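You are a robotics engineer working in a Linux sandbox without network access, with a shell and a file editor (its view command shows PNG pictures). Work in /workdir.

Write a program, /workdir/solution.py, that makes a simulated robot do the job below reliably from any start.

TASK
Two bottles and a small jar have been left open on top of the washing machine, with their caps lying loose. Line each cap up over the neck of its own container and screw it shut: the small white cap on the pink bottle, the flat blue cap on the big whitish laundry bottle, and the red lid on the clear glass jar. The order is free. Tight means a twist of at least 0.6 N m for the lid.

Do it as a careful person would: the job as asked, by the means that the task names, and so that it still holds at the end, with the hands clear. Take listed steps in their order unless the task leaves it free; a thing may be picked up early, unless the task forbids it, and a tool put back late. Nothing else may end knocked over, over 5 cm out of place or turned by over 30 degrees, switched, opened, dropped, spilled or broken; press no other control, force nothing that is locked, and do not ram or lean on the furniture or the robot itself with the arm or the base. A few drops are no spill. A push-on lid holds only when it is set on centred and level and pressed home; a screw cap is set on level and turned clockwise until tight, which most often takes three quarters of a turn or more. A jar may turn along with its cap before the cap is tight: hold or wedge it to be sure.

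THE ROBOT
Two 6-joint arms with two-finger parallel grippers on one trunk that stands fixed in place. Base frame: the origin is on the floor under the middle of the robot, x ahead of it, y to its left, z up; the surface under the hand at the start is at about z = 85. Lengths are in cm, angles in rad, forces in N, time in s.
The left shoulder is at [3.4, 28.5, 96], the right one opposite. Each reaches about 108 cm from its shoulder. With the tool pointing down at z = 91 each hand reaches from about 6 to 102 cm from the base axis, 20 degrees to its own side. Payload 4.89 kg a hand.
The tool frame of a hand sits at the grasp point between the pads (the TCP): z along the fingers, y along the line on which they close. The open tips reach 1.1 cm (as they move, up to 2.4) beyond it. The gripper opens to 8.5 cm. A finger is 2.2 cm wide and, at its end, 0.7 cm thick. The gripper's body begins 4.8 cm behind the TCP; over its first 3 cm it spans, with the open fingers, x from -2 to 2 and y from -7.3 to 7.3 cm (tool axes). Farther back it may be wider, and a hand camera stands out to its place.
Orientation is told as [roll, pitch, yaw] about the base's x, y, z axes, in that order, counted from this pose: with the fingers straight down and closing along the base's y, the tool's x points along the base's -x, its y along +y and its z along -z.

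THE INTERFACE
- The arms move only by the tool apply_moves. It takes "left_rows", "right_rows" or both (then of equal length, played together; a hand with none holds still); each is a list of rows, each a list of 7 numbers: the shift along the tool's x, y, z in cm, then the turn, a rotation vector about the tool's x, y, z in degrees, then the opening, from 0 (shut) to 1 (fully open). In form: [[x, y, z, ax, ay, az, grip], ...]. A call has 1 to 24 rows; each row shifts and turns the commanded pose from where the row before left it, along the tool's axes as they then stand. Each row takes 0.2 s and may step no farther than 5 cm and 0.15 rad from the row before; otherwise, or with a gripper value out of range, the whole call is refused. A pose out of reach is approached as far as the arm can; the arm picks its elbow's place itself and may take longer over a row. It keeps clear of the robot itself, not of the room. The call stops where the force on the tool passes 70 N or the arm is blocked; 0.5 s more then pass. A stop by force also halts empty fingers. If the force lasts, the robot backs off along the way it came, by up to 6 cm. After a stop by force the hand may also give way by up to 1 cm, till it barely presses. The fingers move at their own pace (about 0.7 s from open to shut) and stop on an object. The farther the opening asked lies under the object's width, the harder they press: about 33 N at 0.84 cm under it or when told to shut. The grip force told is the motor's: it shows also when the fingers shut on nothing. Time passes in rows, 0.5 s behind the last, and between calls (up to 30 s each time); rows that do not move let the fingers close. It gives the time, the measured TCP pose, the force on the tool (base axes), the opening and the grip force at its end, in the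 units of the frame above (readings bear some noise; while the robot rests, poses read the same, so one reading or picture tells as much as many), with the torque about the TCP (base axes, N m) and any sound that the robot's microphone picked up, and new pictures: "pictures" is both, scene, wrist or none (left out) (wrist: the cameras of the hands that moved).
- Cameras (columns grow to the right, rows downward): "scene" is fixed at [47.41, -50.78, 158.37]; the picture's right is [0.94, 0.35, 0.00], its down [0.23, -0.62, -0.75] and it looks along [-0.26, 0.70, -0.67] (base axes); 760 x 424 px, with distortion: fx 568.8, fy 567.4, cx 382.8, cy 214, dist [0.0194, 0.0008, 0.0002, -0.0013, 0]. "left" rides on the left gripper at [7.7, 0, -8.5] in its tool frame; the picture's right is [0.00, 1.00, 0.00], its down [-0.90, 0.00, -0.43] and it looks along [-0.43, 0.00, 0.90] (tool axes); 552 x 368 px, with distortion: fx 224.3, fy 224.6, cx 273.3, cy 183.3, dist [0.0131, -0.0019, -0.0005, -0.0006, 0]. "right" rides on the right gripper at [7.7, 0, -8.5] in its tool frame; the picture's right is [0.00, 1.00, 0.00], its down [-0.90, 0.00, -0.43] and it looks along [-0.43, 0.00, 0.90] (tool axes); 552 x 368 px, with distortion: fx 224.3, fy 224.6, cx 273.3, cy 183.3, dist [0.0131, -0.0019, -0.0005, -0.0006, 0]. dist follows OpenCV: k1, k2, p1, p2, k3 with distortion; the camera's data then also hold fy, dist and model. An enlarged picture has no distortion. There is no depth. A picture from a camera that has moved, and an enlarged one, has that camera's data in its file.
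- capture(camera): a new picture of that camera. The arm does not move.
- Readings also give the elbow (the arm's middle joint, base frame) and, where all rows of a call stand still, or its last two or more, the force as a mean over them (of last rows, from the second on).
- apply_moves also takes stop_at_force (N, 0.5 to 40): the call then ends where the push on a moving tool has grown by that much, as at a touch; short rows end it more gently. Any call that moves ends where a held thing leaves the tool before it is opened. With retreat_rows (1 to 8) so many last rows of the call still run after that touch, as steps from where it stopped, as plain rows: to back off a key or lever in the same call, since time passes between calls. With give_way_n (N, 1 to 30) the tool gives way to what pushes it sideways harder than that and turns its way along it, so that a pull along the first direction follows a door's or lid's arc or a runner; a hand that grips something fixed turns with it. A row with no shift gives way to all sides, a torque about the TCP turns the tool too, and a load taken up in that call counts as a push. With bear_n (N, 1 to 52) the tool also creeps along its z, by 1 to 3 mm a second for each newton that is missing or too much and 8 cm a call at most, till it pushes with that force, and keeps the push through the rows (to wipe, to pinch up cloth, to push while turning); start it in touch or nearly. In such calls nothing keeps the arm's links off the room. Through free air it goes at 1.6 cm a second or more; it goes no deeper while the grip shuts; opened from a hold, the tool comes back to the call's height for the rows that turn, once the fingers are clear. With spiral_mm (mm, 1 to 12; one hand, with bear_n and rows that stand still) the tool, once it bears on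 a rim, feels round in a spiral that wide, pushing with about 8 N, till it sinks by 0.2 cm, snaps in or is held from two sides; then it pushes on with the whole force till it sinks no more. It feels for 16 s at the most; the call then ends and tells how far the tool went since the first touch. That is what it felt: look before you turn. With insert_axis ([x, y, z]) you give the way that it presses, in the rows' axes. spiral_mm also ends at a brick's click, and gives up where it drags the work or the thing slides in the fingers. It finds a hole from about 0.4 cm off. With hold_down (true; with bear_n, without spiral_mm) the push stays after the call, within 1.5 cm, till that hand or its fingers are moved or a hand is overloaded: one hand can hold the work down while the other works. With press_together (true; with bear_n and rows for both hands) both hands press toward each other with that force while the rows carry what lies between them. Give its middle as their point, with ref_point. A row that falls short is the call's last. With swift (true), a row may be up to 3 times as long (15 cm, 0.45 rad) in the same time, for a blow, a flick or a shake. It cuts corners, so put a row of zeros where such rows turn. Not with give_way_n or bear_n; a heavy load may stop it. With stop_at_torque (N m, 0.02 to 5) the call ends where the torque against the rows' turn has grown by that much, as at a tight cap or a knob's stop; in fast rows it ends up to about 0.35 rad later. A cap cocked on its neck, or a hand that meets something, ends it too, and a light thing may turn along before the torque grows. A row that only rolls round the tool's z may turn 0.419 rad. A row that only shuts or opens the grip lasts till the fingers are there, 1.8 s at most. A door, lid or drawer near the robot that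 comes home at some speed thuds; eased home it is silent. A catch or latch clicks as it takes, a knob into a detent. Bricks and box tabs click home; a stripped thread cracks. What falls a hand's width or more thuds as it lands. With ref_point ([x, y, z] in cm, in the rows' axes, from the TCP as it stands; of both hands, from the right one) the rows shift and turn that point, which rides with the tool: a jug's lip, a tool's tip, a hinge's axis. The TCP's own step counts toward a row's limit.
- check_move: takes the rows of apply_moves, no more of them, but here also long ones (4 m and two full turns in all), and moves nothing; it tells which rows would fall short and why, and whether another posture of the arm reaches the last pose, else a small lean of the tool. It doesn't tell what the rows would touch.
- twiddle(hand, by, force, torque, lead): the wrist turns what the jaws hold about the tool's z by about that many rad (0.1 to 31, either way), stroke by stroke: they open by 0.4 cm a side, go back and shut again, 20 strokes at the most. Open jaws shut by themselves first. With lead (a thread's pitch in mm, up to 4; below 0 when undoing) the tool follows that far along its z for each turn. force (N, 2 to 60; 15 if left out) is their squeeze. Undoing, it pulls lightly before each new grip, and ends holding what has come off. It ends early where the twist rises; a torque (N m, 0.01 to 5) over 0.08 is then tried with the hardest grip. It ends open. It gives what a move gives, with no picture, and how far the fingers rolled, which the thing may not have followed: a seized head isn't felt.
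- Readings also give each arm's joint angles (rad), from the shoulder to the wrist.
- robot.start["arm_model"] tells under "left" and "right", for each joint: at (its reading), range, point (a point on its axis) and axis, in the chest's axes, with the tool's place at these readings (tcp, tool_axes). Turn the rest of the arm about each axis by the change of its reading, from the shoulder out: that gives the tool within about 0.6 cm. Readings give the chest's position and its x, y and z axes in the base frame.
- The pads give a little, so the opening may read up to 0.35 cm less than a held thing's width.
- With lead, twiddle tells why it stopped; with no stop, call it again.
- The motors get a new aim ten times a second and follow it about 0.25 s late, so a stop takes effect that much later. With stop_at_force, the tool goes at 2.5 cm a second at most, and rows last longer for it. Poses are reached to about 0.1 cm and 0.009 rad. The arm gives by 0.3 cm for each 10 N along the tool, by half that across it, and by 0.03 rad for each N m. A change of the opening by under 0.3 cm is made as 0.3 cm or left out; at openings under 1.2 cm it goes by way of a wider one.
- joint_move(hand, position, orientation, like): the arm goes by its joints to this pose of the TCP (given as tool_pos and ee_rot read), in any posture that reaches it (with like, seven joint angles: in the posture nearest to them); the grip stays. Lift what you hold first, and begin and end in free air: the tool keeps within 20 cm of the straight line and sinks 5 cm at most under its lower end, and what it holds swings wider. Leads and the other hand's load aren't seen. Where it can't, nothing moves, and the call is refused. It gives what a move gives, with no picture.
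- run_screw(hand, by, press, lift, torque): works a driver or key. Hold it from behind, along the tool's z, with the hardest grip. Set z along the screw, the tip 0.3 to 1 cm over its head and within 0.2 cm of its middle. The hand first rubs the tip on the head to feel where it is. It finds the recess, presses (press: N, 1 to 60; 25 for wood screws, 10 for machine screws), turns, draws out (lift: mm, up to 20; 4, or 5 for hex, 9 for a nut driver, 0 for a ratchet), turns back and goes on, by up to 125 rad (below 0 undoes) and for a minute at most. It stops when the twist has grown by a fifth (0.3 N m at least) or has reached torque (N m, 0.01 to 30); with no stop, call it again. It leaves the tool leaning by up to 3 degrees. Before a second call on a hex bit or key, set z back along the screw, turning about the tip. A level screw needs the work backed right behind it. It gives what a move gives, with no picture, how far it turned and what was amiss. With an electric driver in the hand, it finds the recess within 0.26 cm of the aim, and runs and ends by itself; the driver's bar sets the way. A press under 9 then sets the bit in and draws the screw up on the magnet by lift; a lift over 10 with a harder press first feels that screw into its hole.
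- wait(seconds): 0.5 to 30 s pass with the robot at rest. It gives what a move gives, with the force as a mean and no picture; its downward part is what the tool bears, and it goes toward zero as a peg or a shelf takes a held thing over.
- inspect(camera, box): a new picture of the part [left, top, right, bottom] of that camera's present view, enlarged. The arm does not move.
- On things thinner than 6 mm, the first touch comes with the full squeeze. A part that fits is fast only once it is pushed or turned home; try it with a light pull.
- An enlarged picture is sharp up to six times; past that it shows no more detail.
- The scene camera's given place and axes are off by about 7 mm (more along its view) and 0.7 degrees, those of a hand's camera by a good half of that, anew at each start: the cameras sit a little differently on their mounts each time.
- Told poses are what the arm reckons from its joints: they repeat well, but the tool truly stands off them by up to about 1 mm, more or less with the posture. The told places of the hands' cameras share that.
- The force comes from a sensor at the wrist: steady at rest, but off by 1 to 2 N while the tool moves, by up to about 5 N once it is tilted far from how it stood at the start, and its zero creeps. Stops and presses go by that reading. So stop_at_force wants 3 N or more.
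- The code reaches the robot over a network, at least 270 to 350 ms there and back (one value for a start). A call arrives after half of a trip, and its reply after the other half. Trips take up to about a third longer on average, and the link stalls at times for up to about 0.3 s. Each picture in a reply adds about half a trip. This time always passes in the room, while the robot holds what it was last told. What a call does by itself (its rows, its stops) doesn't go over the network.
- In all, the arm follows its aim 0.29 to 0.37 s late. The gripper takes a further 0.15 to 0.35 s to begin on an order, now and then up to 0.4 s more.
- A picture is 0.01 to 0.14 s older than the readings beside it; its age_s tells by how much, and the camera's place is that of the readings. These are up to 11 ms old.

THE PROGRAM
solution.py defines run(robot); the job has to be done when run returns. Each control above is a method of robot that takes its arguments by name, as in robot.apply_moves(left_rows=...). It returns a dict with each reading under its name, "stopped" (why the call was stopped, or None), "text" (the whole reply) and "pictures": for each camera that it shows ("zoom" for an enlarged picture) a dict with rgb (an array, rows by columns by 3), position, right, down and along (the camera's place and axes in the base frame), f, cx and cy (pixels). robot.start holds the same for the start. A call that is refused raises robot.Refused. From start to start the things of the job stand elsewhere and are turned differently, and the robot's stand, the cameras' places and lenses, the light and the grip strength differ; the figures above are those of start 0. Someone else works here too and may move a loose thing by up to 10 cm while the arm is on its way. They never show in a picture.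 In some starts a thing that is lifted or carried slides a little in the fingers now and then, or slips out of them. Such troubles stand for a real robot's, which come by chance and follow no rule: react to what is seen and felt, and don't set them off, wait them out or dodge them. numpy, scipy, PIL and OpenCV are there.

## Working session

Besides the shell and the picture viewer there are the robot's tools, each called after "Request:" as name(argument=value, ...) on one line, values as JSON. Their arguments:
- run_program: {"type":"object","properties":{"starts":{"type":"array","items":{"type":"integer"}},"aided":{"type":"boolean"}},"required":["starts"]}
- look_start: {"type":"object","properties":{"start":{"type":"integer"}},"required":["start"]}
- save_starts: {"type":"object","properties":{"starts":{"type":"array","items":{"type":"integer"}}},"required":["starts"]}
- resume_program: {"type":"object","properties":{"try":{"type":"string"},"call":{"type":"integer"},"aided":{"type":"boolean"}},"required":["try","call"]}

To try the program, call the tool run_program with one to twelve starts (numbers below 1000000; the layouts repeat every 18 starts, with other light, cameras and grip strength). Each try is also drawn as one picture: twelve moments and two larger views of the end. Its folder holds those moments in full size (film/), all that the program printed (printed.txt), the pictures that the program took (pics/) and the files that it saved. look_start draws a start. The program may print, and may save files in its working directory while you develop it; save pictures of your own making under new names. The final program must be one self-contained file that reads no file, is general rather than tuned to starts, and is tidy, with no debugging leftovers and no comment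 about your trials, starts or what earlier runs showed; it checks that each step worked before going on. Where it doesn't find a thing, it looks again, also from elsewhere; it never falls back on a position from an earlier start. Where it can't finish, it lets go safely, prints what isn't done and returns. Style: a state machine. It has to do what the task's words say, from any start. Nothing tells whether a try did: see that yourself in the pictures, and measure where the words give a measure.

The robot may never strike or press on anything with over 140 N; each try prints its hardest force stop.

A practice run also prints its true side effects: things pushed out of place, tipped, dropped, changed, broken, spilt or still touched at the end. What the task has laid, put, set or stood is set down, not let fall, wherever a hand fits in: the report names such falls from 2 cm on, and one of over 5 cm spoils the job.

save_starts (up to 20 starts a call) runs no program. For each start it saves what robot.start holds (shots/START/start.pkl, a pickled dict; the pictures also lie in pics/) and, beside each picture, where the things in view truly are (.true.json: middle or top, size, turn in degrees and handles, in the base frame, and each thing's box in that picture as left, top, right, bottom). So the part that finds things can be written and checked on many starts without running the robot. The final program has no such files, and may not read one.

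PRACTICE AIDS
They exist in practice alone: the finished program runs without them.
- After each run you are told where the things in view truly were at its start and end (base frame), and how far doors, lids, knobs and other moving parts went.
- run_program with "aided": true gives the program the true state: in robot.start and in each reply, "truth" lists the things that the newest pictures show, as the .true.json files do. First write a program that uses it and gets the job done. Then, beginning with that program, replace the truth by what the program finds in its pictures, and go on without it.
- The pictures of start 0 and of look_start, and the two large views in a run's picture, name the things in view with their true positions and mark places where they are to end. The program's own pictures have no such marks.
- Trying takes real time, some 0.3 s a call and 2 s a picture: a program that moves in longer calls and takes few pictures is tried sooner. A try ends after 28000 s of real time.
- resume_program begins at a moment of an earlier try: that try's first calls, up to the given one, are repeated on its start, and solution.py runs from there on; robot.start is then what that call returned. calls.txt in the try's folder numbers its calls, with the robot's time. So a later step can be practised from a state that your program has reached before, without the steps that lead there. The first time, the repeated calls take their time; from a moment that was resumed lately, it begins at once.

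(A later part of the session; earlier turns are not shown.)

```bash
cd /workdir; cat dev/p4_seeing.py
```

```text
# ---------------------------------------------------------------------- seeing

CELL = 0.25
GRID = np.stack(np.meshgrid(np.arange(14.0, 92.0, CELL), np.arange(-44.0, 58.0, CELL), indexing="ij"), axis=-1)
CAP_WALL = 0.2
AGREED = 0.7         # sightings of one thing lie within this of each other
ROUGHLY_AGREED = 1.8  # or this, until the cameras are calibrated
CLEAR_PART = 0.575   # the upper part of a hand's picture, which its fingers leave free


class Camera:
    """A pinhole camera, and its pose once the error of its mount is allowed for."""

    def __init__(self, picture):
        self.focal = np.array([picture["f"], picture.get("fy", picture["f"])])
        self.centre = np.array([picture["cx"], picture["cy"]])
        self.size = np.array(picture["rgb"].shape[1::-1])
        self.told_position = np.array(picture["position"], float)
        self.told_axes = np.array([picture["right"], picture["down"], picture["along"]], float).T
        self.correct(np.zeros(6))

    def correct(self, error):
        self.position = self.told_position + self.told_axes @ error[:3]
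        self.axes = self.told_axes @ Rotation.from_rotvec(error[3:]).as_matrix()

    def project(self, points):
        local = (points - self.position) @ self.axes
        return local[..., :2] / np.maximum(local[..., 2:], 1e-3) * self.focal + self.centre

    def cast(self, rays, height):
        """Where rays, given in the camera's axes, meet the level at this height."""
        rays = rays @ self.axes.T
        return self.position[:2] + rays[..., :2] * (TOP_Z + height - self.position[2]) / rays[..., 2:]


@dataclass
class Sighting:
    """A thing's first circle, as one picture shows it."""
    hand: str
    camera: Camera
    mark: Mark
    ray: np.ndarray    # from the camera to the circle's middle, in the camera's axes
    scale: float       # its size against the size expected
    cover: float       # the part of it that shows

    @property
    def xy(self):
        return self.camera.cast(self.ray, self.mark.height)

    @property
    def direction(self):
        return unit(self.camera.axes @ self.ray)


class View(Camera):
    """A hand camera's picture with its edges."""

    def __init__(self, hand, picture, error):
        super().__init__(picture)
        self.correct(error)
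        self.hand = hand
        rgb = picture["rgb"]
        if "dist" in picture:
            matrix = np.array([[self.focal[0], 0, self.centre[0]], [0, self.focal[1], self.centre[1]], [0, 0, 1]])
            maps = cv2.initUndistortRectifyMap(
                matrix, np.array(picture["dist"], float), None, matrix, rgb.shape[1::-1], cv2.CV_32FC1)
            rgb = cv2.remap(rgb, *maps, cv2.INTER_CUBIC, borderMode=cv2.BORDER_REPLICATE)
        self.lab = cv2.GaussianBlur(cv2.cvtColor(rgb.astype(np.float32) / 255, cv2.COLOR_RGB2Lab), (0, 0), 1.0)
        colours = self.lab.reshape(-1, 3)
        self.white = np.median(colours[colours[:, 0] >= np.median(colours[:, 0])], axis=0)
        self.edge_ends, self.edge_weights = self._edges()

    def _edges(self):
        """Bits of edge one pixel long: the rays to both ends, and how far each stands out of the grain."""
        tensor = np.sum((cv2.Scharr(self.lab, -1, 1, 0) + 1j * cv2.Scharr(self.lab, -1, 0, 1)) ** 2, axis=-1)
        slope = np.sqrt(np.abs(tensor)).astype(np.float32) / 32
        normals = np.dstack([np.cos(np.angle(tensor) / 2), np.sin(np.angle(tensor) / 2)]).astype(np.float32)
        pixels = np.dstack(np.indices(slope.shape, dtype=np.float32)[::-1])
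        before, after = (cv2.remap(slope, pixels + side * normals, None, cv2.INTER_LINEAR) for side in (-1, 1))
        grain = max(np.median(slope), 0.08)
        crest = (slope >= before) & (slope > after) & (slope > 2.5 * grain)
        crest[:2] = crest[-2:] = crest[:, :2] = crest[:, -2:] = False
        slope, before, after, normals = slope[crest], before[crest], after[crest], normals[crest]
        middles = pixels[crest] + normals * (0.5 * (before - after) / (before - 2 * slope + after))[:, None]
        halves = normals[:, ::-1] * (-0.5, 0.5)
        ends = (np.array([middles - halves, middles + halves]) - self.centre) / self.focal
        return np.pad(ends, ((0, 0), (0, 0), (0, 1)), constant_values=1.0), np.clip((slope / grain - 2) / 3, 0, 1)

    def edges_on(self, mark):
        """The edges laid on each circle's level: places, outward normals, shares of the circle, its number.

        Edges may face either way on the first circle.  Of the others only the near half counts.
        """
        steep = unit(self.edge_ends[0] @ self.axes.T)[:, 2] < -0.3
        parts = []
        for number, (radius, height) in enumerate(mark.circles):
            first, second = self.cast(self.edge_ends[:, steep], height)
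            shares = self.edge_weights[steep] * apart(first, second) / (2 * np.pi * radius)
            normals = unit(second - first)[:, ::-1] * (-1, 1)
            normals *= np.sign(dot(normals, self.position[:2] - first))[:, None]
            for side in (1,) if number else (1, -1):
                parts.append(((first + second) / 2, side * normals, shares, np.full(len(shares), number)))
        return [np.concatenate(part) for part in zip(*parts)]

    @staticmethod
    def votes(mark, edges, first_cell, cell, shape):
        """For each cell, the share of the circles whose edges point to it as their middle."""
        places, normals, shares, numbers = edges
        cells = (places - mark.radii[numbers, None] * normals - first_cell) / cell + 0.5
        return np.histogram2d(*cells.T, shape, [(0, shape[0]), (0, shape[1])], weights=shares)[0]

    def colours(self, points):
        """Lab colours, counted from white, at a 2-D array of points; NaN outside the picture."""
        pixels = self.project(points).astype(np.float32)
        return cv2.remap(self.lab, pixels, None, cv2.INTER_LINEAR, borderValue=(np.nan,) * 3) - self.white

    def level_colours(self, height):
        return self.colours(np.dstack([GRID, np.full(GRID.shape[:2], TOP_Z + height)]))

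    def likeness(self, mark):
        """How much each cell of GRID looks like the middle of this mark."""
        votes = self.votes(mark, self.edges_on(mark), GRID[0, 0], CELL, GRID.shape[:2])
        circles = 2 * np.pi * (cv2.GaussianBlur(votes, (0, 0), 1.0) - cv2.GaussianBlur(votes, (0, 0), 4.0))
        colours = self.level_colours(mark.height)
        tinted = np.all((colours > mark.least) & (colours < mark.most), axis=-1)
        likeness = np.maximum(circles, 0) * cv2.blur(tinted.astype(float), (5, 5))
        return cv2.GaussianBlur(cv2.dilate(likeness, np.ones((3, 3))), (0, 0), 1.2)

    def fit(self, mark, guess, reach):
        """The best fit of the mark's circles to the edges, with their middle within reach of a guess."""
        edges = self.edges_on(mark)
        near = apart(edges[0], guess) < mark.radii.max() + 1.5 * reach
        edges = [part[near] for part in edges]
        offsets = np.arange(-reach, reach, 0.05)
        grid = guess + np.stack(np.meshgrid(offsets, offsets, indexing="ij"), axis=-1)
        votes = cv2.GaussianBlur(self.votes(mark, edges, grid[0, 0], 0.05, grid.shape[:2]), (0, 0), 2.0)
        fits = [self._refine(mark, edges, middle) for middle in itertools.islice(peaks(votes, grid, 0.35), 5)]
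        return max(fits, key=lambda fit: fit[0])[1]

    def _refine(self, mark, edges, middle):
        """Draws the circles to the edges near them; gives a merit and the sighting."""
        places, normals, shares, numbers = edges
        radii, scale = mark.radii[numbers], 1.0
        for tolerance in (0.2, 0.15, 0.1, 0.08, 0.06, 0.06):
            outward = unit(places - middle)
            misses = apart(places, middle) - scale * radii
            weights = shares * (dot(outward, normals) > 0.94) * np.maximum(1 - (misses / tolerance) ** 2, 0) ** 2
            terms = np.column_stack([outward, radii])
            stiffness = terms.T @ (terms * weights[:, None]) + 0.005 * np.eye(3)
            step = np.linalg.solve(stiffness, terms.T @ (weights * misses))
            middle, scale = middle + step[:2], scale + step[2]
        covers = [circle_cover(outward, shares * (weights > 0) * (numbers == n)) for n in range(len(mark.circles))]
        clutter = shares[(numbers == 0) & (misses < -0.2 * radii)].sum() / 2
        ray = (at_height(middle, mark.height) - self.position) @ self.axes
        merit = covers[0] + 0.6 * sum(covers[1:]) - 0.3 * min(clutter, 1.0) - 2 * abs(scale - 1)
        return merit, Sighting(self.hand, self, mark, ray, scale, covers[0])

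    def find(self, mark, guess, reach, tinted=True):
        """A sighting of the whole mark near a guess, or None; unless tinted, its colour does not count."""
        sighting = self.fit(mark, guess, reach)
        inside = at_height(sighting.xy, mark.height) + 0.55 * mark.radii[0] * ring(16)
        colour = np.median(self.colours(inside[None])[0], axis=0)
        if tinted and not np.all((colour > mark.least) & (colour < mark.most)):
            return None
        return sighting if sighting.cover > 0.55 and abs(sighting.scale - 1) < 0.08 else None

    def shows_hollow(self, sighting):
        """Whether a cap that was sighted lies upside down: then the inner edge of its wall shows all round."""
        radius = sighting.scale * sighting.mark.radii[0] - CAP_WALL
        places, normals, shares, _ = self.edges_on(replace(sighting.mark, circles=((radius, sighting.mark.height),)))
        outward = unit(places - sighting.xy)
        on_circle = (dot(outward, normals) > 0.94) & (np.abs(apart(places, sighting.xy) - radius) < 0.09)
        return circle_cover(outward, shares * on_circle) > 0.5


def circle_cover(outward, shares):
    """The part of a circle that bits of edge cover, from their directions and their shares of it."""
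    sectors = np.histogram(np.arctan2(outward[:, 1], outward[:, 0]), 36, (-np.pi, np.pi), weights=shares)[0]
    return np.minimum(1.3 * 36 * sectors, 1).mean()


def peaks(values, grid, spacing, least=-1.0):
    """The places of a map's peaks, the highest first."""
    values = values.copy()
    while values.max() > least:
        place = grid[np.unravel_index(values.argmax(), values.shape)]
        values[apart(grid, place) < spacing] = least
        yield place


def likely_places(views, mark):
    """The two places that look most like this mark in all the views together."""
    yield from itertools.islice(peaks(sum(view.likeness(mark) for view in views), GRID, 3.0, 0.12), 2)


def find_room(views):
    """Finds the washer's top as a rectangle of known size with darker ground all round it."""
    steps = np.zeros((2, *GRID.shape[:2]))
    for view in views:
        lightness = view.level_colours(0.0)[..., 0]
        for axis in (0, 1):
            rise = np.roll(lightness, -2, axis) - np.roll(lightness, 2, axis)
            steps[axis] += np.nan_to_num(np.tanh(rise / 10))
    depth, width = np.round(np.array(Room.SIZE) / CELL).astype(int)
    along_y, along_x = np.cumsum(steps[0], axis=1), np.cumsum(steps[1], axis=0)
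    ends, sides = along_y[:, width:] - along_y[:, :-width], along_x[depth:] - along_x[:-depth]
    match = ends[:-depth] - ends[depth:] + sides[:, :-width] - sides[:, width:]
    return Room(GRID[np.unravel_index(match.argmax(), match.shape)])


class Eyes:
    """The two hand cameras."""

    def __init__(self, driver):
        self.driver = driver
        self.errors = {hand: np.zeros(6) for hand in HANDS}
        self.cameras = {hand: Camera(driver.reading["pictures"][hand]) for hand in HANDS}
        self.mounts = {}
        self.early_views = []   # taken before the calibration, which corrects them
        self.calibrated = False
        for hand, camera in self.cameras.items():
            axes = driver.axes(hand)
            self.mounts[hand] = (camera.position - driver.position(hand)) @ axes, axes.T @ camera.axes

    def camera(self, hand):
        """A hand's camera where it stands now."""
        camera, (position, axes) = self.cameras[hand], self.mounts[hand]
        camera.told_position = self.driver.position(hand) + self.driver.axes(hand) @ position
        camera.told_axes = self.driver.axes(hand) @ axes
        camera.correct(self.errors[hand])
        return camera

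    def faces(self, hand, point):
        """Whether a point is well inside the picture and is seen from above."""
        camera = self.camera(hand)
        across, down = camera.project(point) / camera.size
        distance = apart(point, camera.position)
        in_picture = 0.07 < across < 0.93 and 0.05 < down < (0.75 if abs(across - 0.5) < 0.1 else CLEAR_PART)
        return in_picture and distance < 75.0 and camera.position[2] - point[2] > 0.47 * distance

    def view(self, hand, picture):
        view = View(hand, picture, self.errors[hand])
        if not self.calibrated:
            self.early_views.append(view)
        return view

    def overview(self, hand):
        picture = self.driver.robot.capture(camera=hand)["pictures"][hand]
        clear = picture["rgb"][:int(CLEAR_PART * len(picture["rgb"]))]
        return self.view(hand, {**picture, "rgb": clear})

    def close_up(self, hand, point, span=4.5):
        """An enlarged view of what lies within span of a point."""
        camera = self.camera(hand)
        depth = max(dot(point - camera.position, camera.axes[:, 2]), 1.0)
        half = np.clip(camera.focal[0] * span / depth, 31, camera.size[1] / 2)
        middle = np.clip(camera.project(point), half, camera.size - half)
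        box = [int(edge) for edge in (*(middle - half), *(middle + half))]
        return self.view(hand, self.driver.robot.inspect(camera=hand, box=box)["pictures"]["zoom"])

    def find(self, hand, mark, guess, reach=1.5):
        """A sighting of a mark near a guess; None if it is not there or the camera does not face it."""
        point = at_height(guess, mark.height)
        return self.close_up(hand, point).find(mark, guess, reach) if self.faces(hand, point) else None

    def calibrate(self, groups):
        """Sets the mounts' errors so that the sightings in each group, all of one thing, agree."""
        def misses(errors):
            rows = [errors / np.tile([0.3, 0.3, 0.3, 0.005, 0.005, 0.005], 2)]
            self.errors = dict(zip(HANDS, errors.reshape(2, 6)))
            for view in self.early_views:
                view.correct(self.errors[view.hand])
            for group in filter(None, groups):
                places = np.array([sighting.xy for sighting in group])
                rows.append((places - places.mean(axis=0)).ravel() / 0.04)
                for sighting, xy in zip(group, places):
                    distance = apart(at_height(xy, sighting.mark.height), sighting.camera.position)
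                    scale = sighting.scale * distance / np.linalg.norm(sighting.ray)
                    rows.append([(scale - 1) * sighting.mark.radii[0] / 0.03])
            return np.concatenate(rows)

        misses(least_squares(misses, np.zeros(12), loss="soft_l1", x_scale="jac").x)
        self.calibrated = True


class Search:
    """The search for one thing, over the pictures from several lookouts."""

    def __init__(self, eyes, mark, known):
        self.eyes, self.mark, self.known = eyes, mark, known
        self.sightings = []

    def look(self, hand, views):
        """Looks closely where the thing was last seen and where the views hint at it."""
        guesses = [sighting.xy for sighting in self.sightings[-1:]] + ([] if self.known is None else [self.known])
        tried = []
        for guess in itertools.chain(guesses, likely_places(views, self.mark)):
            if all(apart(guess, other) > 2.0 for other in tried):
                tried.append(guess)
                sighting = self.eyes.find(hand, self.mark, guess, 2.5)
                self.sightings += [sighting] if sighting else []
                if sighting and any(sighting is witness for witness in self.witnesses()):
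                    return

    def witnesses(self):
        """The most sightings that agree on a place: the known one, or one seen from different directions."""
        def convincing(group):
            directions = np.array([sighting.direction for sighting in group])
            return (np.min(directions @ directions.T) < np.cos(np.radians(15.0))
                    or self.known is not None and apart(self.known, group[0].xy) < 0.8)

        tolerance = AGREED if self.eyes.calibrated else ROUGHLY_AGREED
        groups = [[other for other in self.sightings if apart(other.xy, sighting.xy) < tolerance]
                  for sighting in self.sightings]
        return max(filter(convincing, groups), key=len, default=[])
```

```bash
cd /workdir; cat dev/p5_machine.py
```

```text
# ----------------------------------------------------------- the state machine

# Poses to look over the top from, as (hand, TCP, azimuth, dip); each hand waits at its first.
LOOKOUTS = (
    ("right", (36, -30, 122), 35, 70),
    ("left", (40, 26, 128), -60, 85),
    ("left", (42, 6, 128), -100, 85),
    ("left", (42, -2, 130), 40, 70),
    ("right", (42, -20, 130), 120, 85),
    ("right", (34, 16, 130), 40, 60),
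    ("right", (46, 16, 118), 110, 70),
    ("right", (36, -16, 118), 80, 70),
    ("left", (50, 10, 130), 0, 70),
    ("left", (46, 20, 122), -100, 75),
)
CALIBRATION_LOOKOUTS = 6
PARKED = {hand: (np.array(position, float), attitude(*angles)) for hand, position, *angles in LOOKOUTS[:2]}

# Until it has been seen, the room is taken to be tight and the whole top to be full of things.
TIGHT_ROOM = Room(np.array([28.5, -18.0]), doubt=5.0)
FULL_TOP = {Thing("anything", ((40.0, 22.0),), None): np.array([66.0, 10.0])}

SNUG_TWIST = 0.25    # a cap is run down quickly until it resists by this much
TIGHT_TWIST = 0.78   # and is then turned slowly until it resists by this much
LEAST_TURN = 140.0   # degrees; a cap that resists sooner is cocked
MOST_TURN = 900.0    # and one that does not by then has missed the thread
MOST_TRIES = 3
MOST_TROUBLES = 12
MOST_SHIFTS = 8


class State(Enum):
    SURVEY = auto()
    CHOOSE = auto()
    HOLD = auto()
    CARRY = auto()
    FETCH = auto()
    SET_ON = auto()
    RETURN_TO_CAP = auto()
    RUN_DOWN = auto()
    TIGHTEN = auto()
    TAKE_OFF = auto()
    LET_GO = auto()
    TURN_OVER = auto()
    RECOVER = auto()
    DONE = auto()


@dataclass
class Carried:
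    """A cap in a hand."""
    cap: Thing
    depth: float         # of its near face beyond the TCP
    source: np.ndarray   # where it was taken from

    def spheres(self):
        centres = (self.cap.radius - 0.8) * ring(8) + (self.depth + self.cap.height / 2) * UP
        return np.column_stack([centres, np.full(len(centres), 0.9)])


class Capper:
    """Each state is a method that does one step, checks it and names the next state."""

    def __init__(self, robot):
        self.driver = Driver(robot)
        self.eyes = Eyes(self.driver)
        self.room = None
        self.places = {}            # where the things on the top stand
        self.upside_down = set()    # of the loose caps
        self.turned = {}            # degrees, for each job whose cap sits on its neck
        self.tight = set()
        self.homes = {}             # where things stood before they were moved aside
        self.plan = None
        self.carried = {}           # for each hand that holds a cap
        self.ways_out = {}          # for each hand in close quarters: the opening and the pose to leave by
        self.failed = set()         # holds that did not work
        self.stuck = False
        self.troubles = self.shifts = self.tries = 0

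    def run(self):
        state = State.SURVEY
        while state is not State.DONE:
            try:
                state = getattr(self, state.name.lower())()
            except (Trouble, self.driver.robot.Refused) as trouble:
                print(f"{state.name.lower()}: {trouble}")
                if self.plan and not isinstance(trouble, Mishap):
                    hold = self.plan.hold
                    self.failed.update(replace(hold, azimuth=hold.azimuth + off) for off in (-7.5, 0.0, 7.5))
                self.troubles += 1
                state = State.RECOVER if self.troubles <= MOST_TROUBLES + MOST_TRIES else State.DONE
        for job in JOBS:
            if job not in self.tight:
                print(f"Not done: the {job.cap.name} is not screwed tight on the {job.container.name}.")
        for thing in self.strays():
            print(f"Not done: the {thing.name} is not back in its place.")

    # ---- helpers

    def planner(self):
        arms = self.driver.arms
        parked = {hand: arm.spheres(arm.inverse(*PARKED[hand]), OPEN) for hand, arm in arms.items()}
        if self.room is None:
            return Planner(arms, TIGHT_ROOM, FULL_TOP, parked)
        return Planner(arms, self.room, self.places, parked, frozenset(self.failed))

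    def mark(self, thing):
        """What shows of a thing from above: of a shut container, its cap."""
        for job in self.turned:
            if job.container == thing:
                return job.cap.mark.raised(self.cap_top(job) - job.cap.height)
        return thing.mark

    def cap_top(self, job):
        return job.rim + np.clip(CAP_SEATED - self.turned[job] / 900, CAP_TIGHT, CAP_SEATED)

    def strays(self):
        """The things that are still to be put back, the last moved first."""
        return [thing for thing, home in reversed(self.homes.items())
                if thing in self.places and apart(self.places[thing], home) > 3.0]

    def travel(self, hand, position, axes):
        driver = self.driver
        if driver.miss(hand, position, axes) < 0.5:
            return
        load = [self.carried[hand].spheres()] if hand in self.carried else []
        route = self.planner().route(hand, driver.joints(hand), driver.arms[hand].inverse(position, axes),
                                     driver.width(hand), load, driver.body(OTHER[hand]))
        if route is None:
            raise Trouble(f"there is no free way for the {hand} hand")
        driver.along(hand, route)

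    def park(self, hand):
        self.travel(hand, *PARKED[hand])
        self.driver.grip(hand, OPEN)

    def release(self, hand):
        """Backs a hand out of close quarters, opened as far as there is room."""
        if hand in self.ways_out:
            opening, position, axes = self.ways_out.pop(hand)
            self.driver.grip(hand, opening)
            if opening:
                self.carried.pop(hand, None)
            self.driver.move(hand, position, axes, step=1.2)

    def confirm(self, thing, sighting):
        """Takes over a fresh measure of a thing's place, which has to bear the plan out."""
        if not sighting or apart(sighting.xy, self.places[thing]) > 1.0:
            raise Mishap(f"the {thing.name} is not where it was")
        self.places[thing] = sighting.xy

    def look_again(self, hold):
        """Sights the thing that is about to be held; the free hand moves to see it if it has to."""
        driver, thing, hand = self.driver, hold.thing, OTHER[hold.hand]
        mark, xy, planner = self.mark(thing), self.places[thing], self.planner()
        sighting = self.eyes.find(hold.hand, mark, xy) or self.eyes.find(hand, mark, xy)
        if sighting:
            return sighting
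        holder = driver.body(hold.hand)
        keep_off = joined(holder, planner.body(hold.hand, hold.position(xy), hold.axes, OPEN))
        for pose in planner.viewpoints(hand, driver.joints(hand), thing, mark, holder, keep_off)[:4:3]:
            self.travel(hand, *pose)
            sighting = self.eyes.find(hand, mark, xy)
            if sighting:
                return sighting
        return None

    def take_to(self, spot):
        """Moves the held thing to a spot, just clear of the top, and lets it stand there by itself."""
        driver, hold = self.driver, self.plan.hold
        start = driver.position(hold.hand)
        end = start + np.append(spot - self.places[hold.thing], 0.0)
        try:
            driver.move(hold.hand, start + CARRY_HEIGHT * UP, hold.axes, step=0.2)
            driver.move(hold.hand, end + CARRY_HEIGHT * UP, hold.axes, step=0.9)
        finally:
            end = np.append(driver.position(hold.hand)[:2], start[2])
            self.places[hold.thing] = self.places[hold.thing] + (end - start)[:2]
            self.ways_out[hold.hand] = hold.opening, end - STAND_OFF * hold.axes[:, 2], hold.axes
        driver.line(hold.hand, end, hold.axes, step=0.2)
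        if not driver.holds(hold.hand, hold.thing):
            raise Mishap(f"the {hold.thing.name} slipped out of the fingers")
        driver.grip(hold.hand, hold.opening)

    def hover_over(self, hand, cap, liked=None):
        """Brings a hand above a loose cap and sights it; tells whether it lies upside down."""
        driver = self.driver
        yaws = self.planner().pick_yaws(cap, hand, driver.body(OTHER[hand]), WORK_MARGIN / 2, liked)
        if not yaws:
            raise Trouble(f"there is no room to pick the {cap.name} up")
        driver.grip(hand, 2 * cap.radius + PICK_PLAY)
        self.travel(hand, at_height(self.places[cap], grip_height(cap, cap.height) + HOVER), attitude(yaws[0]))
        view = self.eyes.close_up(hand, at_height(self.places[cap], cap.mark.height))
        sighting = view.find(cap.mark, self.places[cap], 1.5, tinted=False)
        self.confirm(cap, sighting)
        return view.shows_hollow(sighting)

    def pick_up(self, hand, cap):
        """Takes the cap that a hand hovers over."""
        driver, axes = self.driver, attitude(self.driver.yaw(hand))
        position = at_height(self.places[cap], grip_height(cap, cap.height))
        driver.settle(hand, position + HOVER * UP, axes)
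        self.ways_out[hand] = driver.opening[hand], position + HOVER * UP, axes
        driver.move(hand, position, axes, step=0.5, stop_at_force=8)
        driver.clasp(hand, cap)
        self.lift(hand, Carried(cap, driver.position(hand)[2] - TOP_Z - cap.height, self.places.pop(cap)))

    def lift(self, hand, carried):
        self.carried[hand] = carried
        self.ways_out[hand] = 0.0, *self.ways_out[hand][1:]
        self.release(hand)

    def put_down(self, hand):
        """Sets the cap that a hand holds down on a free spot."""
        driver, carried = self.driver, self.carried[hand]
        cap = carried.cap
        resting = self.planner().resting_pose(cap, hand, driver.body(OTHER[hand]), carried.source)
        if resting is None:
            raise Trouble(f"there is no room to set the {cap.name} down")
        position, axes = at_height(resting[0], cap.height + carried.depth), attitude(resting[1])
        self.travel(hand, position + HOVER * UP, axes)
        driver.line(hand, position - 0.3 * UP, axes, step=0.4, stop_at_force=4)
        self.ways_out[hand] = 2 * cap.radius + PICK_PLAY, position + HOVER * UP, axes
        self.places[cap] = resting[0]
        self.release(hand)

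    def grip_cap(self, yaw):
        """Grips the cap on the neck afresh."""
        driver, job, hand = self.driver, self.plan.job, self.plan.turner
        position, axes = at_height(self.places[job.container], grip_height(job.cap, self.cap_top(job))), attitude(yaw)
        driver.grip(hand, 2 * job.cap.radius + FINGER_PLAY)
        driver.along(hand, [driver.joints(hand), driver.arms[hand].inverse(position, axes)])
        driver.settle(hand, position, axes)
        self.ways_out[hand] = driver.opening[hand], position + HOVER * UP, axes
        driver.clasp(hand, job.cap)

    def stroke(self, step, twist):
        """Turns the cap in steps of so many degrees clockwise; tells whether it resisted by this twist."""
        driver, job, hand = self.driver, self.plan.job, self.plan.turner
        first, last = self.plan.stroke
        self.grip_cap(first if step > 0 else last)
        before = driver.joints(hand)[5]
        rows = [(0, 0, 0, 0, 0, step)] * min(24, int((first - last) / abs(step)))
        stopped = driver.press(hand, rows, 8, stop_at_torque=twist)
        self.turned[job] += np.copysign(np.degrees(driver.joints(hand)[5] - before), step)
        self.ways_out[hand] = *self.ways_out[hand][:2], driver.axes(hand)
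        if stopped and "torque" not in stopped:
            raise Trouble(f"the {job.cap.name} could not be turned ({stopped})")
        if not driver.holds(self.plan.hold.hand, job.container):
            raise Trouble(f"the {job.container.name} is no longer held")
        return bool(stopped)

    # ---- the states

    def survey(self):
        """Looks from one lookout after another until each thing's place is confirmed."""
        self.plan = None
        things = [job.container for job in JOBS] + [job.cap for job in JOBS if job not in self.turned]
        searches = {thing: Search(self.eyes, self.mark(thing), self.places.get(thing)) for thing in (*things, DOSING_CUP)}
        views = []
        for hand, position, *angles in LOOKOUTS:
            self.park(OTHER[hand])
            self.travel(hand, np.array(position, float), attitude(*angles))
            self.driver.grip(hand, OPEN)
            views.append(self.eyes.overview(hand))
            for search in searches.values():
                if not (self.room and search.witnesses()):
                    search.look(hand, views)
            if not self.room and len(views) == CALIBRATION_LOOKOUTS:
                self.eyes.calibrate([search.witnesses() for search in searches.values()])
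                self.room = find_room(views)
            if self.room and all(searches[thing].witnesses() for thing in things):
                break
        for thing, search in searches.items():
            if search.witnesses():
                self.places[thing] = np.median([sighting.xy for sighting in search.witnesses()], axis=0)
            elif thing in things:
                print(f"The {thing.name} is not to be seen.")
                self.places.pop(thing, None)
        for hand in HANDS:
            self.park(hand)
        return State.CHOOSE

    def choose(self):
        """Plans to shut a container; else to make room for that; else to put something back."""
        if self.upside_down & set(self.places):
            return State.TURN_OVER
        planner = self.planner()
        jobs = [job for job in JOBS if job not in self.tight and job.container in self.places
                and (job in self.turned or job.cap in self.places)]
        self.plan = next(filter(None, map(planner.capping, jobs)), None)
        if self.plan:
            return State.HOLD
        if self.shifts < MOST_SHIFTS:
            self.plan = next(filter(None, map(planner.make_room, jobs)), None)
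        if not self.plan and jobs and self.failed:
            self.failed.clear()
            return State.CHOOSE
        if not self.plan and self.shifts < 2 * MOST_SHIFTS:
            self.plan = next(filter(None, (planner.put_back(thing, self.homes[thing]) for thing in self.strays())), None)
        self.shifts += 1
        return State.HOLD if self.plan else State.DONE

    def hold(self):
        """Takes hold of the plan's thing from the side."""
        driver, hold = self.driver, self.plan.hold
        self.travel(hold.hand, hold.position(self.places[hold.thing], STAND_OFF), hold.axes)
        driver.grip(hold.hand, hold.opening)
        self.confirm(hold.thing, self.look_again(hold))
        xy = self.places[hold.thing]
        driver.settle(hold.hand, hold.position(xy, STAND_OFF), hold.axes)
        self.ways_out[hold.hand] = hold.opening, hold.position(xy, STAND_OFF), hold.axes
        driver.move(hold.hand, hold.position(xy), hold.axes, step=0.5, stop_at_force=12)
        driver.clasp(hold.hand, hold.thing)
        return State.CARRY

    def carry(self):
        """Moves the held thing to the plan's spot, if it is to stand elsewhere."""
        plan, thing = self.plan, self.plan.hold.thing
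        if plan.carries:
            self.park(plan.turner)
            self.homes.setdefault(thing, plan.source)
            self.take_to(plan.spot)
        if not plan.job:
            return State.LET_GO
        self.driver.clasp(plan.hold.hand, thing)
        return State.RETURN_TO_CAP if plan.job in self.turned else State.FETCH

    def fetch(self):
        """Picks the loose cap up from above."""
        cap, hand = self.plan.job.cap, self.plan.turner
        if self.hover_over(hand, cap, liked=np.mean(self.plan.stroke)):
            self.upside_down.add(cap)
            raise Mishap(f"the {cap.name} lies upside down")
        self.pick_up(hand, cap)
        self.tries = 0
        return State.SET_ON

    def set_on(self):
        """Sights the held cap and the neck in one picture, lines them up and sets the cap on."""
        driver, job, hand = self.driver, self.plan.job, self.plan.turner
        cap, depth, neck_xy = job.cap, self.carried[hand].depth, self.places[job.container]
        self.tries += 1
        if self.tries > MOST_TRIES:
            raise Trouble(f"the {cap.name} does not go onto the neck")
        axes = attitude(self.planner().setting_yaw(self.plan, driver.body(OTHER[hand]), driver.yaw(hand)))
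        self.travel(hand, peek_position(job, neck_xy, axes), axes)
        position = driver.position(hand)
        view = self.eyes.close_up(hand, position + cap.radius * axes[:, 0] - 3.5 * UP, span=2.0 * cap.radius + 1.5)
        held = view.find(cap.mark.raised(position[2] - depth - TOP_Z - cap.height), position[:2], 1.2, tinted=False)
        if not held:
            raise Mishap(f"the {cap.name} does not lie level in the fingers")
        self.confirm(job.container, view.find(job.container.mark, neck_xy, 1.0, tinted=False))
        offset = held.xy - position[:2]
        seat = at_height(self.places[job.container] - offset, job.rim + CAP_SEATED + depth)
        driver.move(hand, seat + HOVER * UP, axes)
        self.ways_out[hand] = 0.0, seat + HOVER * UP, axes
        driver.settle(hand, seat + 1.7 * UP, axes)
        driver.line(hand, seat - 0.5 * UP, axes, step=0.3, stop_at_force=4)
        if driver.holds(hand, cap) and driver.position(hand)[2] > seat[2] + 0.3:
            driver.press(hand, [np.zeros(6)] * 3, 10, spiral_mm=6)
        if not driver.holds(hand, cap):
            raise Mishap(f"the {cap.name} has slipped out")
        if driver.position(hand)[2] > seat[2] + 0.5:
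            self.release(hand)
            return State.SET_ON
        self.places[job.container] = driver.position(hand)[:2] + dot(offset, axes[:2, 0]) * axes[:2, 0]
        self.ways_out[hand] = 2 * cap.radius + FINGER_PLAY, seat + HOVER * UP, axes
        del self.carried[hand]
        self.turned[job] = 0.0
        return State.RUN_DOWN

    def return_to_cap(self):
        """Brings the open hand down round a cap that already sits on its neck."""
        driver, job, hand = self.driver, self.plan.job, self.plan.turner
        xy, axes = self.places[job.container], attitude(self.plan.stroke[0])
        height = grip_height(job.cap, self.cap_top(job))
        driver.grip(hand, 2 * job.cap.radius + FINGER_PLAY)
        self.travel(hand, at_height(xy, height + HOVER), axes)
        self.confirm(job.container, self.eyes.find(hand, self.mark(job.container), xy))
        xy = self.places[job.container]
        driver.settle(hand, at_height(xy, height + HOVER), axes)
        self.ways_out[hand] = driver.opening[hand], at_height(xy, height + HOVER), axes
        driver.move(hand, at_height(xy, height), axes, step=0.5, stop_at_force=8)
        return State.RUN_DOWN

    def run_down(self):
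        """Turns the cap, a stroke at a time, until it begins to resist."""
        resists = self.stroke(7.5, SNUG_TWIST)
        turned = self.turned[self.plan.job]
        if resists and turned < LEAST_TURN or turned > MOST_TURN:
            return State.TAKE_OFF
        return State.TIGHTEN if resists else State.RUN_DOWN

    def tighten(self):
        """Turns the cap slowly until it is tight."""
        for _ in range(MOST_TRIES):
            if self.stroke(3.0, TIGHT_TWIST) or self.driver.twist(self.plan.turner) >= self.plan.job.least_twist:
                self.tight.add(self.plan.job)
                return State.LET_GO
        raise Trouble(f"the {self.plan.job.cap.name} does not get tight")

    def take_off(self):
        """Undoes a cap that has not taken the thread as it should, to set it on afresh."""
        driver, job, hand = self.driver, self.plan.job, self.plan.turner
        print(f"The {job.cap.name} does not run true on its thread.")
        self.turned[job] = min(self.turned[job], 360.0)
        while self.turned[job] > -30.0:
            if self.stroke(-7.5, 1.5):
                raise Trouble(f"the {job.cap.name} is stuck")
        depth = driver.position(hand)[2] - TOP_Z - self.cap_top(job)
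        del self.turned[job]
        self.lift(hand, Carried(job.cap, depth, self.places[job.container]))
        return State.SET_ON

    def let_go(self):
        """Takes both hands away; a container that was moved to be shut is put back first."""
        plan = self.plan
        self.release(plan.turner)
        self.park(plan.turner)
        if plan.job and plan.carries:
            self.take_to(plan.source)
        self.release(plan.hold.hand)
        self.park(plan.hold.hand)
        return State.SURVEY

    def turn_over(self):
        """Passes a cap that lies upside down from one hand to the other, and sets it down the right way up."""
        driver, planner = self.driver, self.planner()
        cap = next(cap for cap in self.upside_down if cap in self.places)
        self.upside_down.remove(cap)
        giver = max(HANDS, key=lambda hand: len(planner.pick_yaws(cap, hand, planner.parked[OTHER[hand]])))
        taker, point = OTHER[giver], planner.meeting_point()
        if point is None:
            raise Trouble(f"there is no room to turn the {cap.name} over")
        if self.hover_over(giver, cap):
            self.pick_up(giver, cap)
            carried, way = self.carried[giver], FACING[giver][:, 2]
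            reach = carried.depth + cap.height / 2
            self.travel(giver, point - reach * way, FACING[giver])
            driver.grip(taker, 2 * cap.radius + PICK_PLAY)
            self.travel(taker, point + (reach + 5.0) * way, FACING[taker])
            self.ways_out[taker] = driver.opening[taker], driver.position(taker), FACING[taker]
            driver.move(taker, point + reach * way, FACING[taker], step=0.5, stop_at_force=8)
            driver.clasp(taker, cap)
            self.carried[taker] = carried
            del self.ways_out[taker]
            self.ways_out[giver] = 2 * cap.radius + PICK_PLAY, point - (reach + 5.0) * way, FACING[giver]
            self.release(giver)
            self.park(giver)
            self.put_down(taker)
        for hand in HANDS:
            self.park(hand)
        return State.SURVEY

    def recover(self):
        """Sets down what is held and takes the hands away, to look and plan afresh."""
        hands = (self.plan.turner, self.plan.hold.hand) if self.plan else HANDS
        self.carried = {hand: held for hand, held in self.carried.items() if self.driver.holds(hand, held.cap)}
        self.stuck = not self.stuck   # if this fails, the other hand goes first next time
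        for hand in hands if self.stuck else hands[::-1]:
            self.release(hand)
            if hand in self.carried:
                self.put_down(hand)
            self.park(hand)
        self.stuck = False
        return State.SURVEY if self.troubles <= MOST_TROUBLES else State.DONE


def run(robot):
    Capper(robot).run()
```

```bash
cd /workdir; cat dev/log.py dev/ed.py dev/build.sh dev/both.sh dev/pic.py dev/slide.py; cat dev/fake.py; nproc
```

```text
# ---- debugging wrapper
import time as _time
_NM={'polish remover bottle':'pink','laundry liquid bottle':'laun','blend jar':'jar'}
def _things(r):
    out={}
    for t in r.get('truth') or []:
        if t['name']=='lid':
            out[min({'white':3.2,'blue':4.4,'red':5.4}.items(),key=lambda kv:abs(kv[1]-max(t['size'])))[0]]=t
        elif t['name'] in _NM: out[_NM[t['name']]]=t
    return out
class _Spy:
    def __init__(s,robot):
        s._r=robot; s.start=robot.start; s.Refused=robot.Refused; s.f=open('log.txt','w'); s.n=0; s.last={}; s.t=0
    def say(s,*a):
        print(*a,file=s.f,flush=True)
    def __getattr__(s,name):
        fn=getattr(s._r,name)
        def call(**k):
            s.n+=1
            r=fn(**k)
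            opt={a:b for a,b in k.items() if not a.endswith('_rows')}
            if name=='apply_moves' or 'time' in r and name not in('inspect','capture'):
                h='left' if 'left_rows' in k or k.get('hand')=='left' else 'right'; s.t=r['time']
                L=[l for l in r['text'].split('\n') if not l.startswith(('left_','right_','time','chest')) and 'joints allow' not in l and 'stopped in row' not in l]
                s.say(f"  #{s.n} t={r['time']} {h[0]} n={len(k.get(h+'_rows',[]))} {opt or ''} p={r[h+'_tool_pos']} yaw={np.degrees(r[h+'_ee_rot'][2]):.0f} F={r[h+'_contact_force']} T={r[h+'_torque']} w={r[h+'_grip_width']}"+(f" STOP {r['stopped'][:70]}" if r['stopped'] else '')+(f' {L}' if L else ''))
            else: s.say(f"  #{s.n} {name} {opt}")
            for n,t in _things(r).items():
                c=np.array(t['centre'])
                if n not in s.last or np.abs(c-s.last[n]).max()>0.12:
                    s.say(f"     truth {n} {t['centre']} yaw {t['yaw']} tilt {t['tilt']}"); s.last[n]=c
            return r
        return call
def run(robot):
    spy=_Spy(robot); C=Capper(spy)
    for st in State:
        n=st.name.lower()
        if hasattr(C,n):
            def wrap(f=getattr(C,n),n=n):
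                spy.say(n.upper()); t=_time.process_time()
                try: r=f()
                except Exception as e:
                    spy.say('  !!',repr(e)); raise
                if n=='choose' and C.plan:
                    p=C.plan; h=p.hold
                    msg=f"t={spy.t:.0f} #{spy.n} {'cap' if p.job else 'shift'} {h.thing.name[:5]} {h.hand[0]} az{h.azimuth:.0f} dip{h.dip}{'u' if h.camera_up else ''} {np.round(C.places[h.thing],1)}->{np.round(p.spot,1)} {[round(float(x)) for x in p.stroke]} cpu={_time.process_time()-t:.0f}"
                    spy.say('  '+msg)
                if n=='survey': spy.say('  ',{t.name[:5]:np.round(xy,2).tolist() for t,xy in C.places.items()},C.room and C.room.corner,{h:np.round(e*[1,1,1,57,57,57],2).tolist() for h,e in C.eyes.errors.items()})
                if n in('run_down','tighten'): spy.say(f'   turned {C.turned[C.plan.job]:.0f}')
                return r
            setattr(C,n,wrap)
    fd=View.find
    def find(self,mark,guess,reach,tinted=True):
        s=self.fit(mark,guess,reach); r=fd(self,mark,guess,reach,tinted)
        spy.say(f"     find r={mark.radii[0]} h={mark.height:.2f} guess={np.round(guess,2)} -> {np.round(s.xy,2)} cover={s.cover:.2f} scale={s.scale:.3f} {'ok' if r else 'NO'}")
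        return r
    View.find=find
    try: C.run()
    except Exception as e:
        import traceback; spy.say(traceback.format_exc()); print('CRASH',repr(e))
    print('end t=%.0f calls=%d'%(spy.t,spy.n),[round(float(x)) for x in C.turned.values()])
def edit(p,*pairs):
    p='/workdir/dev/'+p if '/' not in p else p
    s=open(p).read()
    for a,b in pairs:
        if isinstance(a,tuple): i=s.index(a[0]); a=s[i:s.index(a[1],i)]
        assert s.count(a)==1,(p,a,s.count(a))
        s=s.replace(a,b)
    open(p,'w').write(s)
#!/bin/bash
cd /workdir; cat dev/p1_geometry.py dev/p2_planning.py dev/p3_driver.py dev/p4_seeing.py dev/p5_machine.py "$@" > solution.py
#!/bin/bash
# usage: both.sh first last
cd /workdir; export OMP_NUM_THREADS=1 OPENBLAS_NUM_THREADS=1
python3 dev/fake.py $3 $(seq $1 2 $2) > v/o1.txt 2>&1 & python3 dev/fake.py $3 $(seq $(($1+1)) 2 $2) > v/o2.txt 2>&1; wait; cat v/o1.txt v/o2.txt | cut -c1-400
"""pic.py rundir out.png cols call... : montage of the pictures of these calls"""
import sys,glob,re,subprocess
d=sys.argv[1]; calls=[int(m[1]) for l in open(d+'/log.txt') for m in [re.match(r'  #(\d+) (inspect|capture)',l)] if m]
files=sorted((f for f in glob.glob(d+'/pics/*.png') if '/000_' not in f),key=lambda f:int(f.split('/')[-1].split('_')[0]))
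M=dict(zip(calls,files))
if __name__=='__main__': subprocess.run(['python3','/workdir/dev/mont.py',sys.argv[2],sys.argv[3]]+[M[int(c)] for c in sys.argv[4:]]); print(len(calls),len(files))
import sys,re,numpy as np
for d in sys.argv[1:]:
    st='';out=[];last=None
    for l in open(d+'/log.txt'):
        if re.match(r'^[A-Z_]+$',l.strip()) and l[0]!=' ':
            st=l.strip()
            if st=='FETCH': out.append('\n')
        m=re.match(r"\s+#(\d+) t=.* p=\[(.*?)\] yaw=(-?\d+).* w=([\d.]+)",l)
        if m: n=m[1]; p=np.array(eval(m[2])); yaw=float(m[3])
        m=re.match(r"\s+truth (white|blue|red) \[(.*?)\] yaw (\S+) tilt (\d+)",l)
        if m and st in('FETCH','SET_ON'):
            o=np.array(eval(m[2]))-p
            if np.hypot(*o[:2])<1.5:
                c,s=np.cos(np.radians(yaw)),np.sin(np.radians(yaw))
                out.append(f"{m[1][0]}{n}({c*o[0]+s*o[1]:+.1f},{-s*o[0]+c*o[1]:+.1f},{o[2]:+.1f},y{(float(m[3])-yaw)%360:.0f},t{m[4]})")
    print(d,*out)
"""kinematic stand-in for the robot, to exercise planning and the state machine"""
import pickle,sys,json,time,glob,types
src=''.join(open(f'dev/{n}.py').read() for n in ('p1_geometry','p2_planning','p3_driver','p4_seeing','p5_machine'))
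exec(src)
exec('NM='+open('dev/t2.py').read().split('NM=')[1].split("if __name__")[0])
np.set_printoptions(precision=1,suppress=True,linewidth=200)
class Fake:
    class Refused(Exception): pass
    def __init__(s,st,P,corner):
        s.start={k:v for k,v in st.items()}; s.P=dict(P); s.room=Room(corner); s.t=0; s.calls=0; s.pics=0
        s.pos={h:np.array(st[h+'_tool_pos']) for h in HANDS}; s.R={h:Rotation.from_euler('xyz',st[h+'_ee_rot']).as_matrix()@FINGERS_DOWN for h in HANDS}
        s.w={h:8.5 for h in HANDS}; s.held={h:None for h in HANDS}; s.z={t:0. for t in P}; s.turn={}; s.on={}
        s.arms={h:Arm(h,st) for h in HANDS}; s.worst=(9,None); s.far={t:0 for t in P}
    def reply(s,stop=None):
        r={'stopped':stop,'time':s.t,'text':''}
        for h in HANDS:
            r[h+'_tool_pos']=s.pos[h].copy(); r[h+'_ee_rot']=Rotation.from_matrix(s.R[h]@FINGERS_DOWN).as_euler('xyz'); r[h+'_grip_width']=round(s.w[h],2); r[h+'_torque']=[0,0,0]; r[h+'_contact_force']=[0,0,0]
        return r
    def apply_moves(s,left_rows=None,right_rows=None,**o):
        h='left' if left_rows else 'right'; s.calls+=1; s.t+=0.9; s.C.driver.sunk[h]=0
        for row in left_rows or right_rows:
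            s.t+=0.2; d=s.R[h]@row[:3]; assert np.linalg.norm(d)<=5
            assert np.linalg.norm(row[3:6])<=(24 if row[3]==row[4]==0 else 8.6),row
            t=s.held[h]; job=next((j for j in JOBS if j.cap==t),None)
            if job and apart(s.P[t],s.P[job.container])<0.3 and s.z[t]+d[2]<job.rim+CAP_SEATED-t.height and 'stop_at_force' in o:
                s.on[t]=job; return s.reply('the force changed')
            if job and s.z[t]+d[2]<0 and 'stop_at_force' in o:
                s.pos[h]=s.pos[h]-s.z[t]*UP; s.z[t]=0; return s.reply('the force changed')
            s.pos[h]=s.pos[h]+d; s.R[h]=s.R[h]@Rotation.from_rotvec(row[3:6],degrees=True).as_matrix()
            if t: 
                s.P[t]=s.P[t]+d[:2]; s.z[t]+=d[2]
                for c,j in s.on.items():
                    if j.container==t: s.P[c]=s.P[t]
            if t in s.on and 'stop_at_torque' in o:
                s.turn[t]=s.turn.get(t,0)+row[5]
                if (s.turn[t]-250)*0.04>o['stop_at_torque']: return s.reply('the torque grew')
            if row[6]==0:
                if not t:
                    near=[q for q in s.P if apart(s.P[q],s.pos[h][:2])<2.0 and 0<s.pos[h][2]-TOP_Z-s.z[q]<q.height+1.5]
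                    t=s.held[h]=max(near,key=lambda q:s.z[q]) if near else None
                s.w[h]=2*t.radius-.1 if t else 0
            else: s.held[h]=None; s.w[h]=row[6]*8.5
            j=s.arms[h].inverse(s.pos[h],s.R[h]); b=s.arms[h].spheres(j,s.w[h]); g=OTHER[h]
            skip=[q for q in s.P if apart(s.P[q],s.pos[h][:2])<9.5 and (s.z[q]>0.1 or q in s.skip()) or s.z[q]>0.1]
            gap=min(Planner(s.arms,s.room,s.P,{}).gaps(b,skip).min(),arm_gaps(b,s.arms[g].spheres(s.arms[g].inverse(s.pos[g],s.R[g]),s.w[g])).min()+0.7)
            if not s.arms[h].allows(j): gap=min(gap,0.111)
            if gap<s.worst[0]: s.worst=(round(float(gap),2),s.where())
        return s.reply()
_route=Planner.route
def route(self,*a):
    t=time.time(); r=_route(self,*a)
    if r is None or time.time()-t>3:
        pickle.dump((self.room.corner,self.room.doubt,{t.name:xy for t,xy in self.places.items()},a,CUR[0]),open(f'v/routes/{CUR[1]}_{CUR[0]}_{time.time()%1000:.0f}_{r is not None}.pkl','wb'))
    return r
Planner.route=route; CUR=['',0]
def trial(st,P,corner,verbose=False):
    F=Fake(st,P,corner); C=F.C=Capper(F); log=[]; pr=C.driver.press
    def press(h,*a,**k):
        r=pr(h,*a,**k); C.driver.sunk[h]=0; return r
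    C.driver.press=press
    F.skip=lambda:[C.plan.hold.thing,C.plan.job and C.plan.job.cap] if C.plan else []
    F.where=lambda:C.cur
    E=C.eyes; rng=np.random.default_rng(1)
    def thing_of(mark):
        for t in F.P:
            if t.mark.circles[0][0]==mark.circles[0][0] and t.mark.least==mark.least and abs(t.mark.height+F.z[t]-mark.height)<1: return t
    def visible(hand,t,mark):
        eye=E.camera(hand).position; L=np.linspace(eye,at_height(F.P[t],mark.height),40)[3:]
        skip=[q for q in F.P if apart(F.P[q],F.P[t])<.5 or F.z[q]>.5]
        return Planner(F.arms,F.room,F.P,{}).gaps((L,np.zeros(len(L))),skip,C.driver.body(OTHER[hand])).min()>(0.3*mark.radii[0] if mark.height>2 else 0)
    def sighting(hand,mark,guess,reach):
        t=thing_of(mark)
        if t and apart(F.P[t],guess)<reach and visible(hand,t,mark): return types.SimpleNamespace(xy=F.P[t]+rng.normal(0,.03,2),cover=1,scale=1,direction=unit(at_height(F.P[t],mark.height)-E.camera(hand).position))
    def close_up(hand,point,span=0):
        F.pics+=1; F.t+=.6; return types.SimpleNamespace(find=lambda *a,**k:sighting(hand,*a),shows_hollow=lambda s:False)
    def overview(hand):
        F.pics+=1; F.t+=.6
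        return types.SimpleNamespace(hand=hand,correct=lambda e:0,seen=[t for t in F.P if E.faces(hand,at_height(F.P[t],t.mark.height+F.z[t]))])
    E.close_up=close_up; E.overview=overview; E.calibrate=lambda g:log.append('cal'+''.join(str(len(x)) for x in g))
    g=globals(); g['find_room']=lambda v:Room(corner); g['likely_places']=lambda views,mark:[F.P[thing_of(mark)]] if any(thing_of(mark) in v.seen for v in views) else []
    for stt in State:
        n=stt.name.lower()
        if hasattr(C,n):
            def wrap(f=getattr(C,n),n=n):
                C.cur=CUR[0]=n; r=f()
                if n=='choose' and C.plan: log.append(fmt(C.plan,C.places))
                return r
            setattr(C,n,wrap)
    g['MOST_TROUBLES']=4; t=time.time(); C.run()
    return f"{len(C.tight)} t={F.t:.0f} calls={F.calls} pics={F.pics} worst={F.worst} off={max(apart(F.P[q],P[q]) for q in (JAR,PINK_BOTTLE,LAUNDRY_BOTTLE)):.1f} cpu={time.time()-t:.0f}"+(' '+' | '.join(log) if verbose or len(C.tight)<3 else ' '+log[0]+' n=%d'%(len(log)-1))
def random_layout(seed):
    rng=np.random.default_rng(seed); off=np.array([rng.choice([0,0,0,5]),rng.choice([-5,0,5])]); c=np.array([26,-18])+off
    while True:
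        x=rng.uniform(30,48.5); y=rng.uniform(-6,5)
        P={DOSING_CUP:np.array([70.,-8])+off,RED_LID:np.array([max(x-1,c[0]+3),y-10]),WHITE_CAP:np.array([max(x,c[0]+4),y+3]),BLUE_CAP:np.array([max(x,c[0]+4),y+18])}
        P[LAUNDRY_BOTTLE]=rng.uniform([46,-13],[61,5]); P[JAR]=rng.uniform([43,-1],[65,21]); P[PINK_BOTTLE]=rng.uniform([43,8],[65,32])
        if seed%2:
            t=list(P)[rng.integers(1,7)]; P[t]=P[t]+rng.uniform(4,10)*ring(36)[rng.integers(36),:2]
        if all(apart(P[a],P[b])>a.radius+b.radius+(2 if min(a.height,b.height)<2 else 3) for a in P for b in P if a!=b) and all(Room(c).on_top(P[a],2) for a in P): return P,c
if __name__=='__main__':
    for s in map(int,[a for a in sys.argv[1:] if a!='v']):
        st=pickle.load(open(f'shots/{s%18}/start.pkl','rb')); CUR[1]=s
        P,c=layout(s) if s<18 else random_layout(s)
        print(s,trial(st,P,c,'v' in sys.argv),flush=True)
2
```

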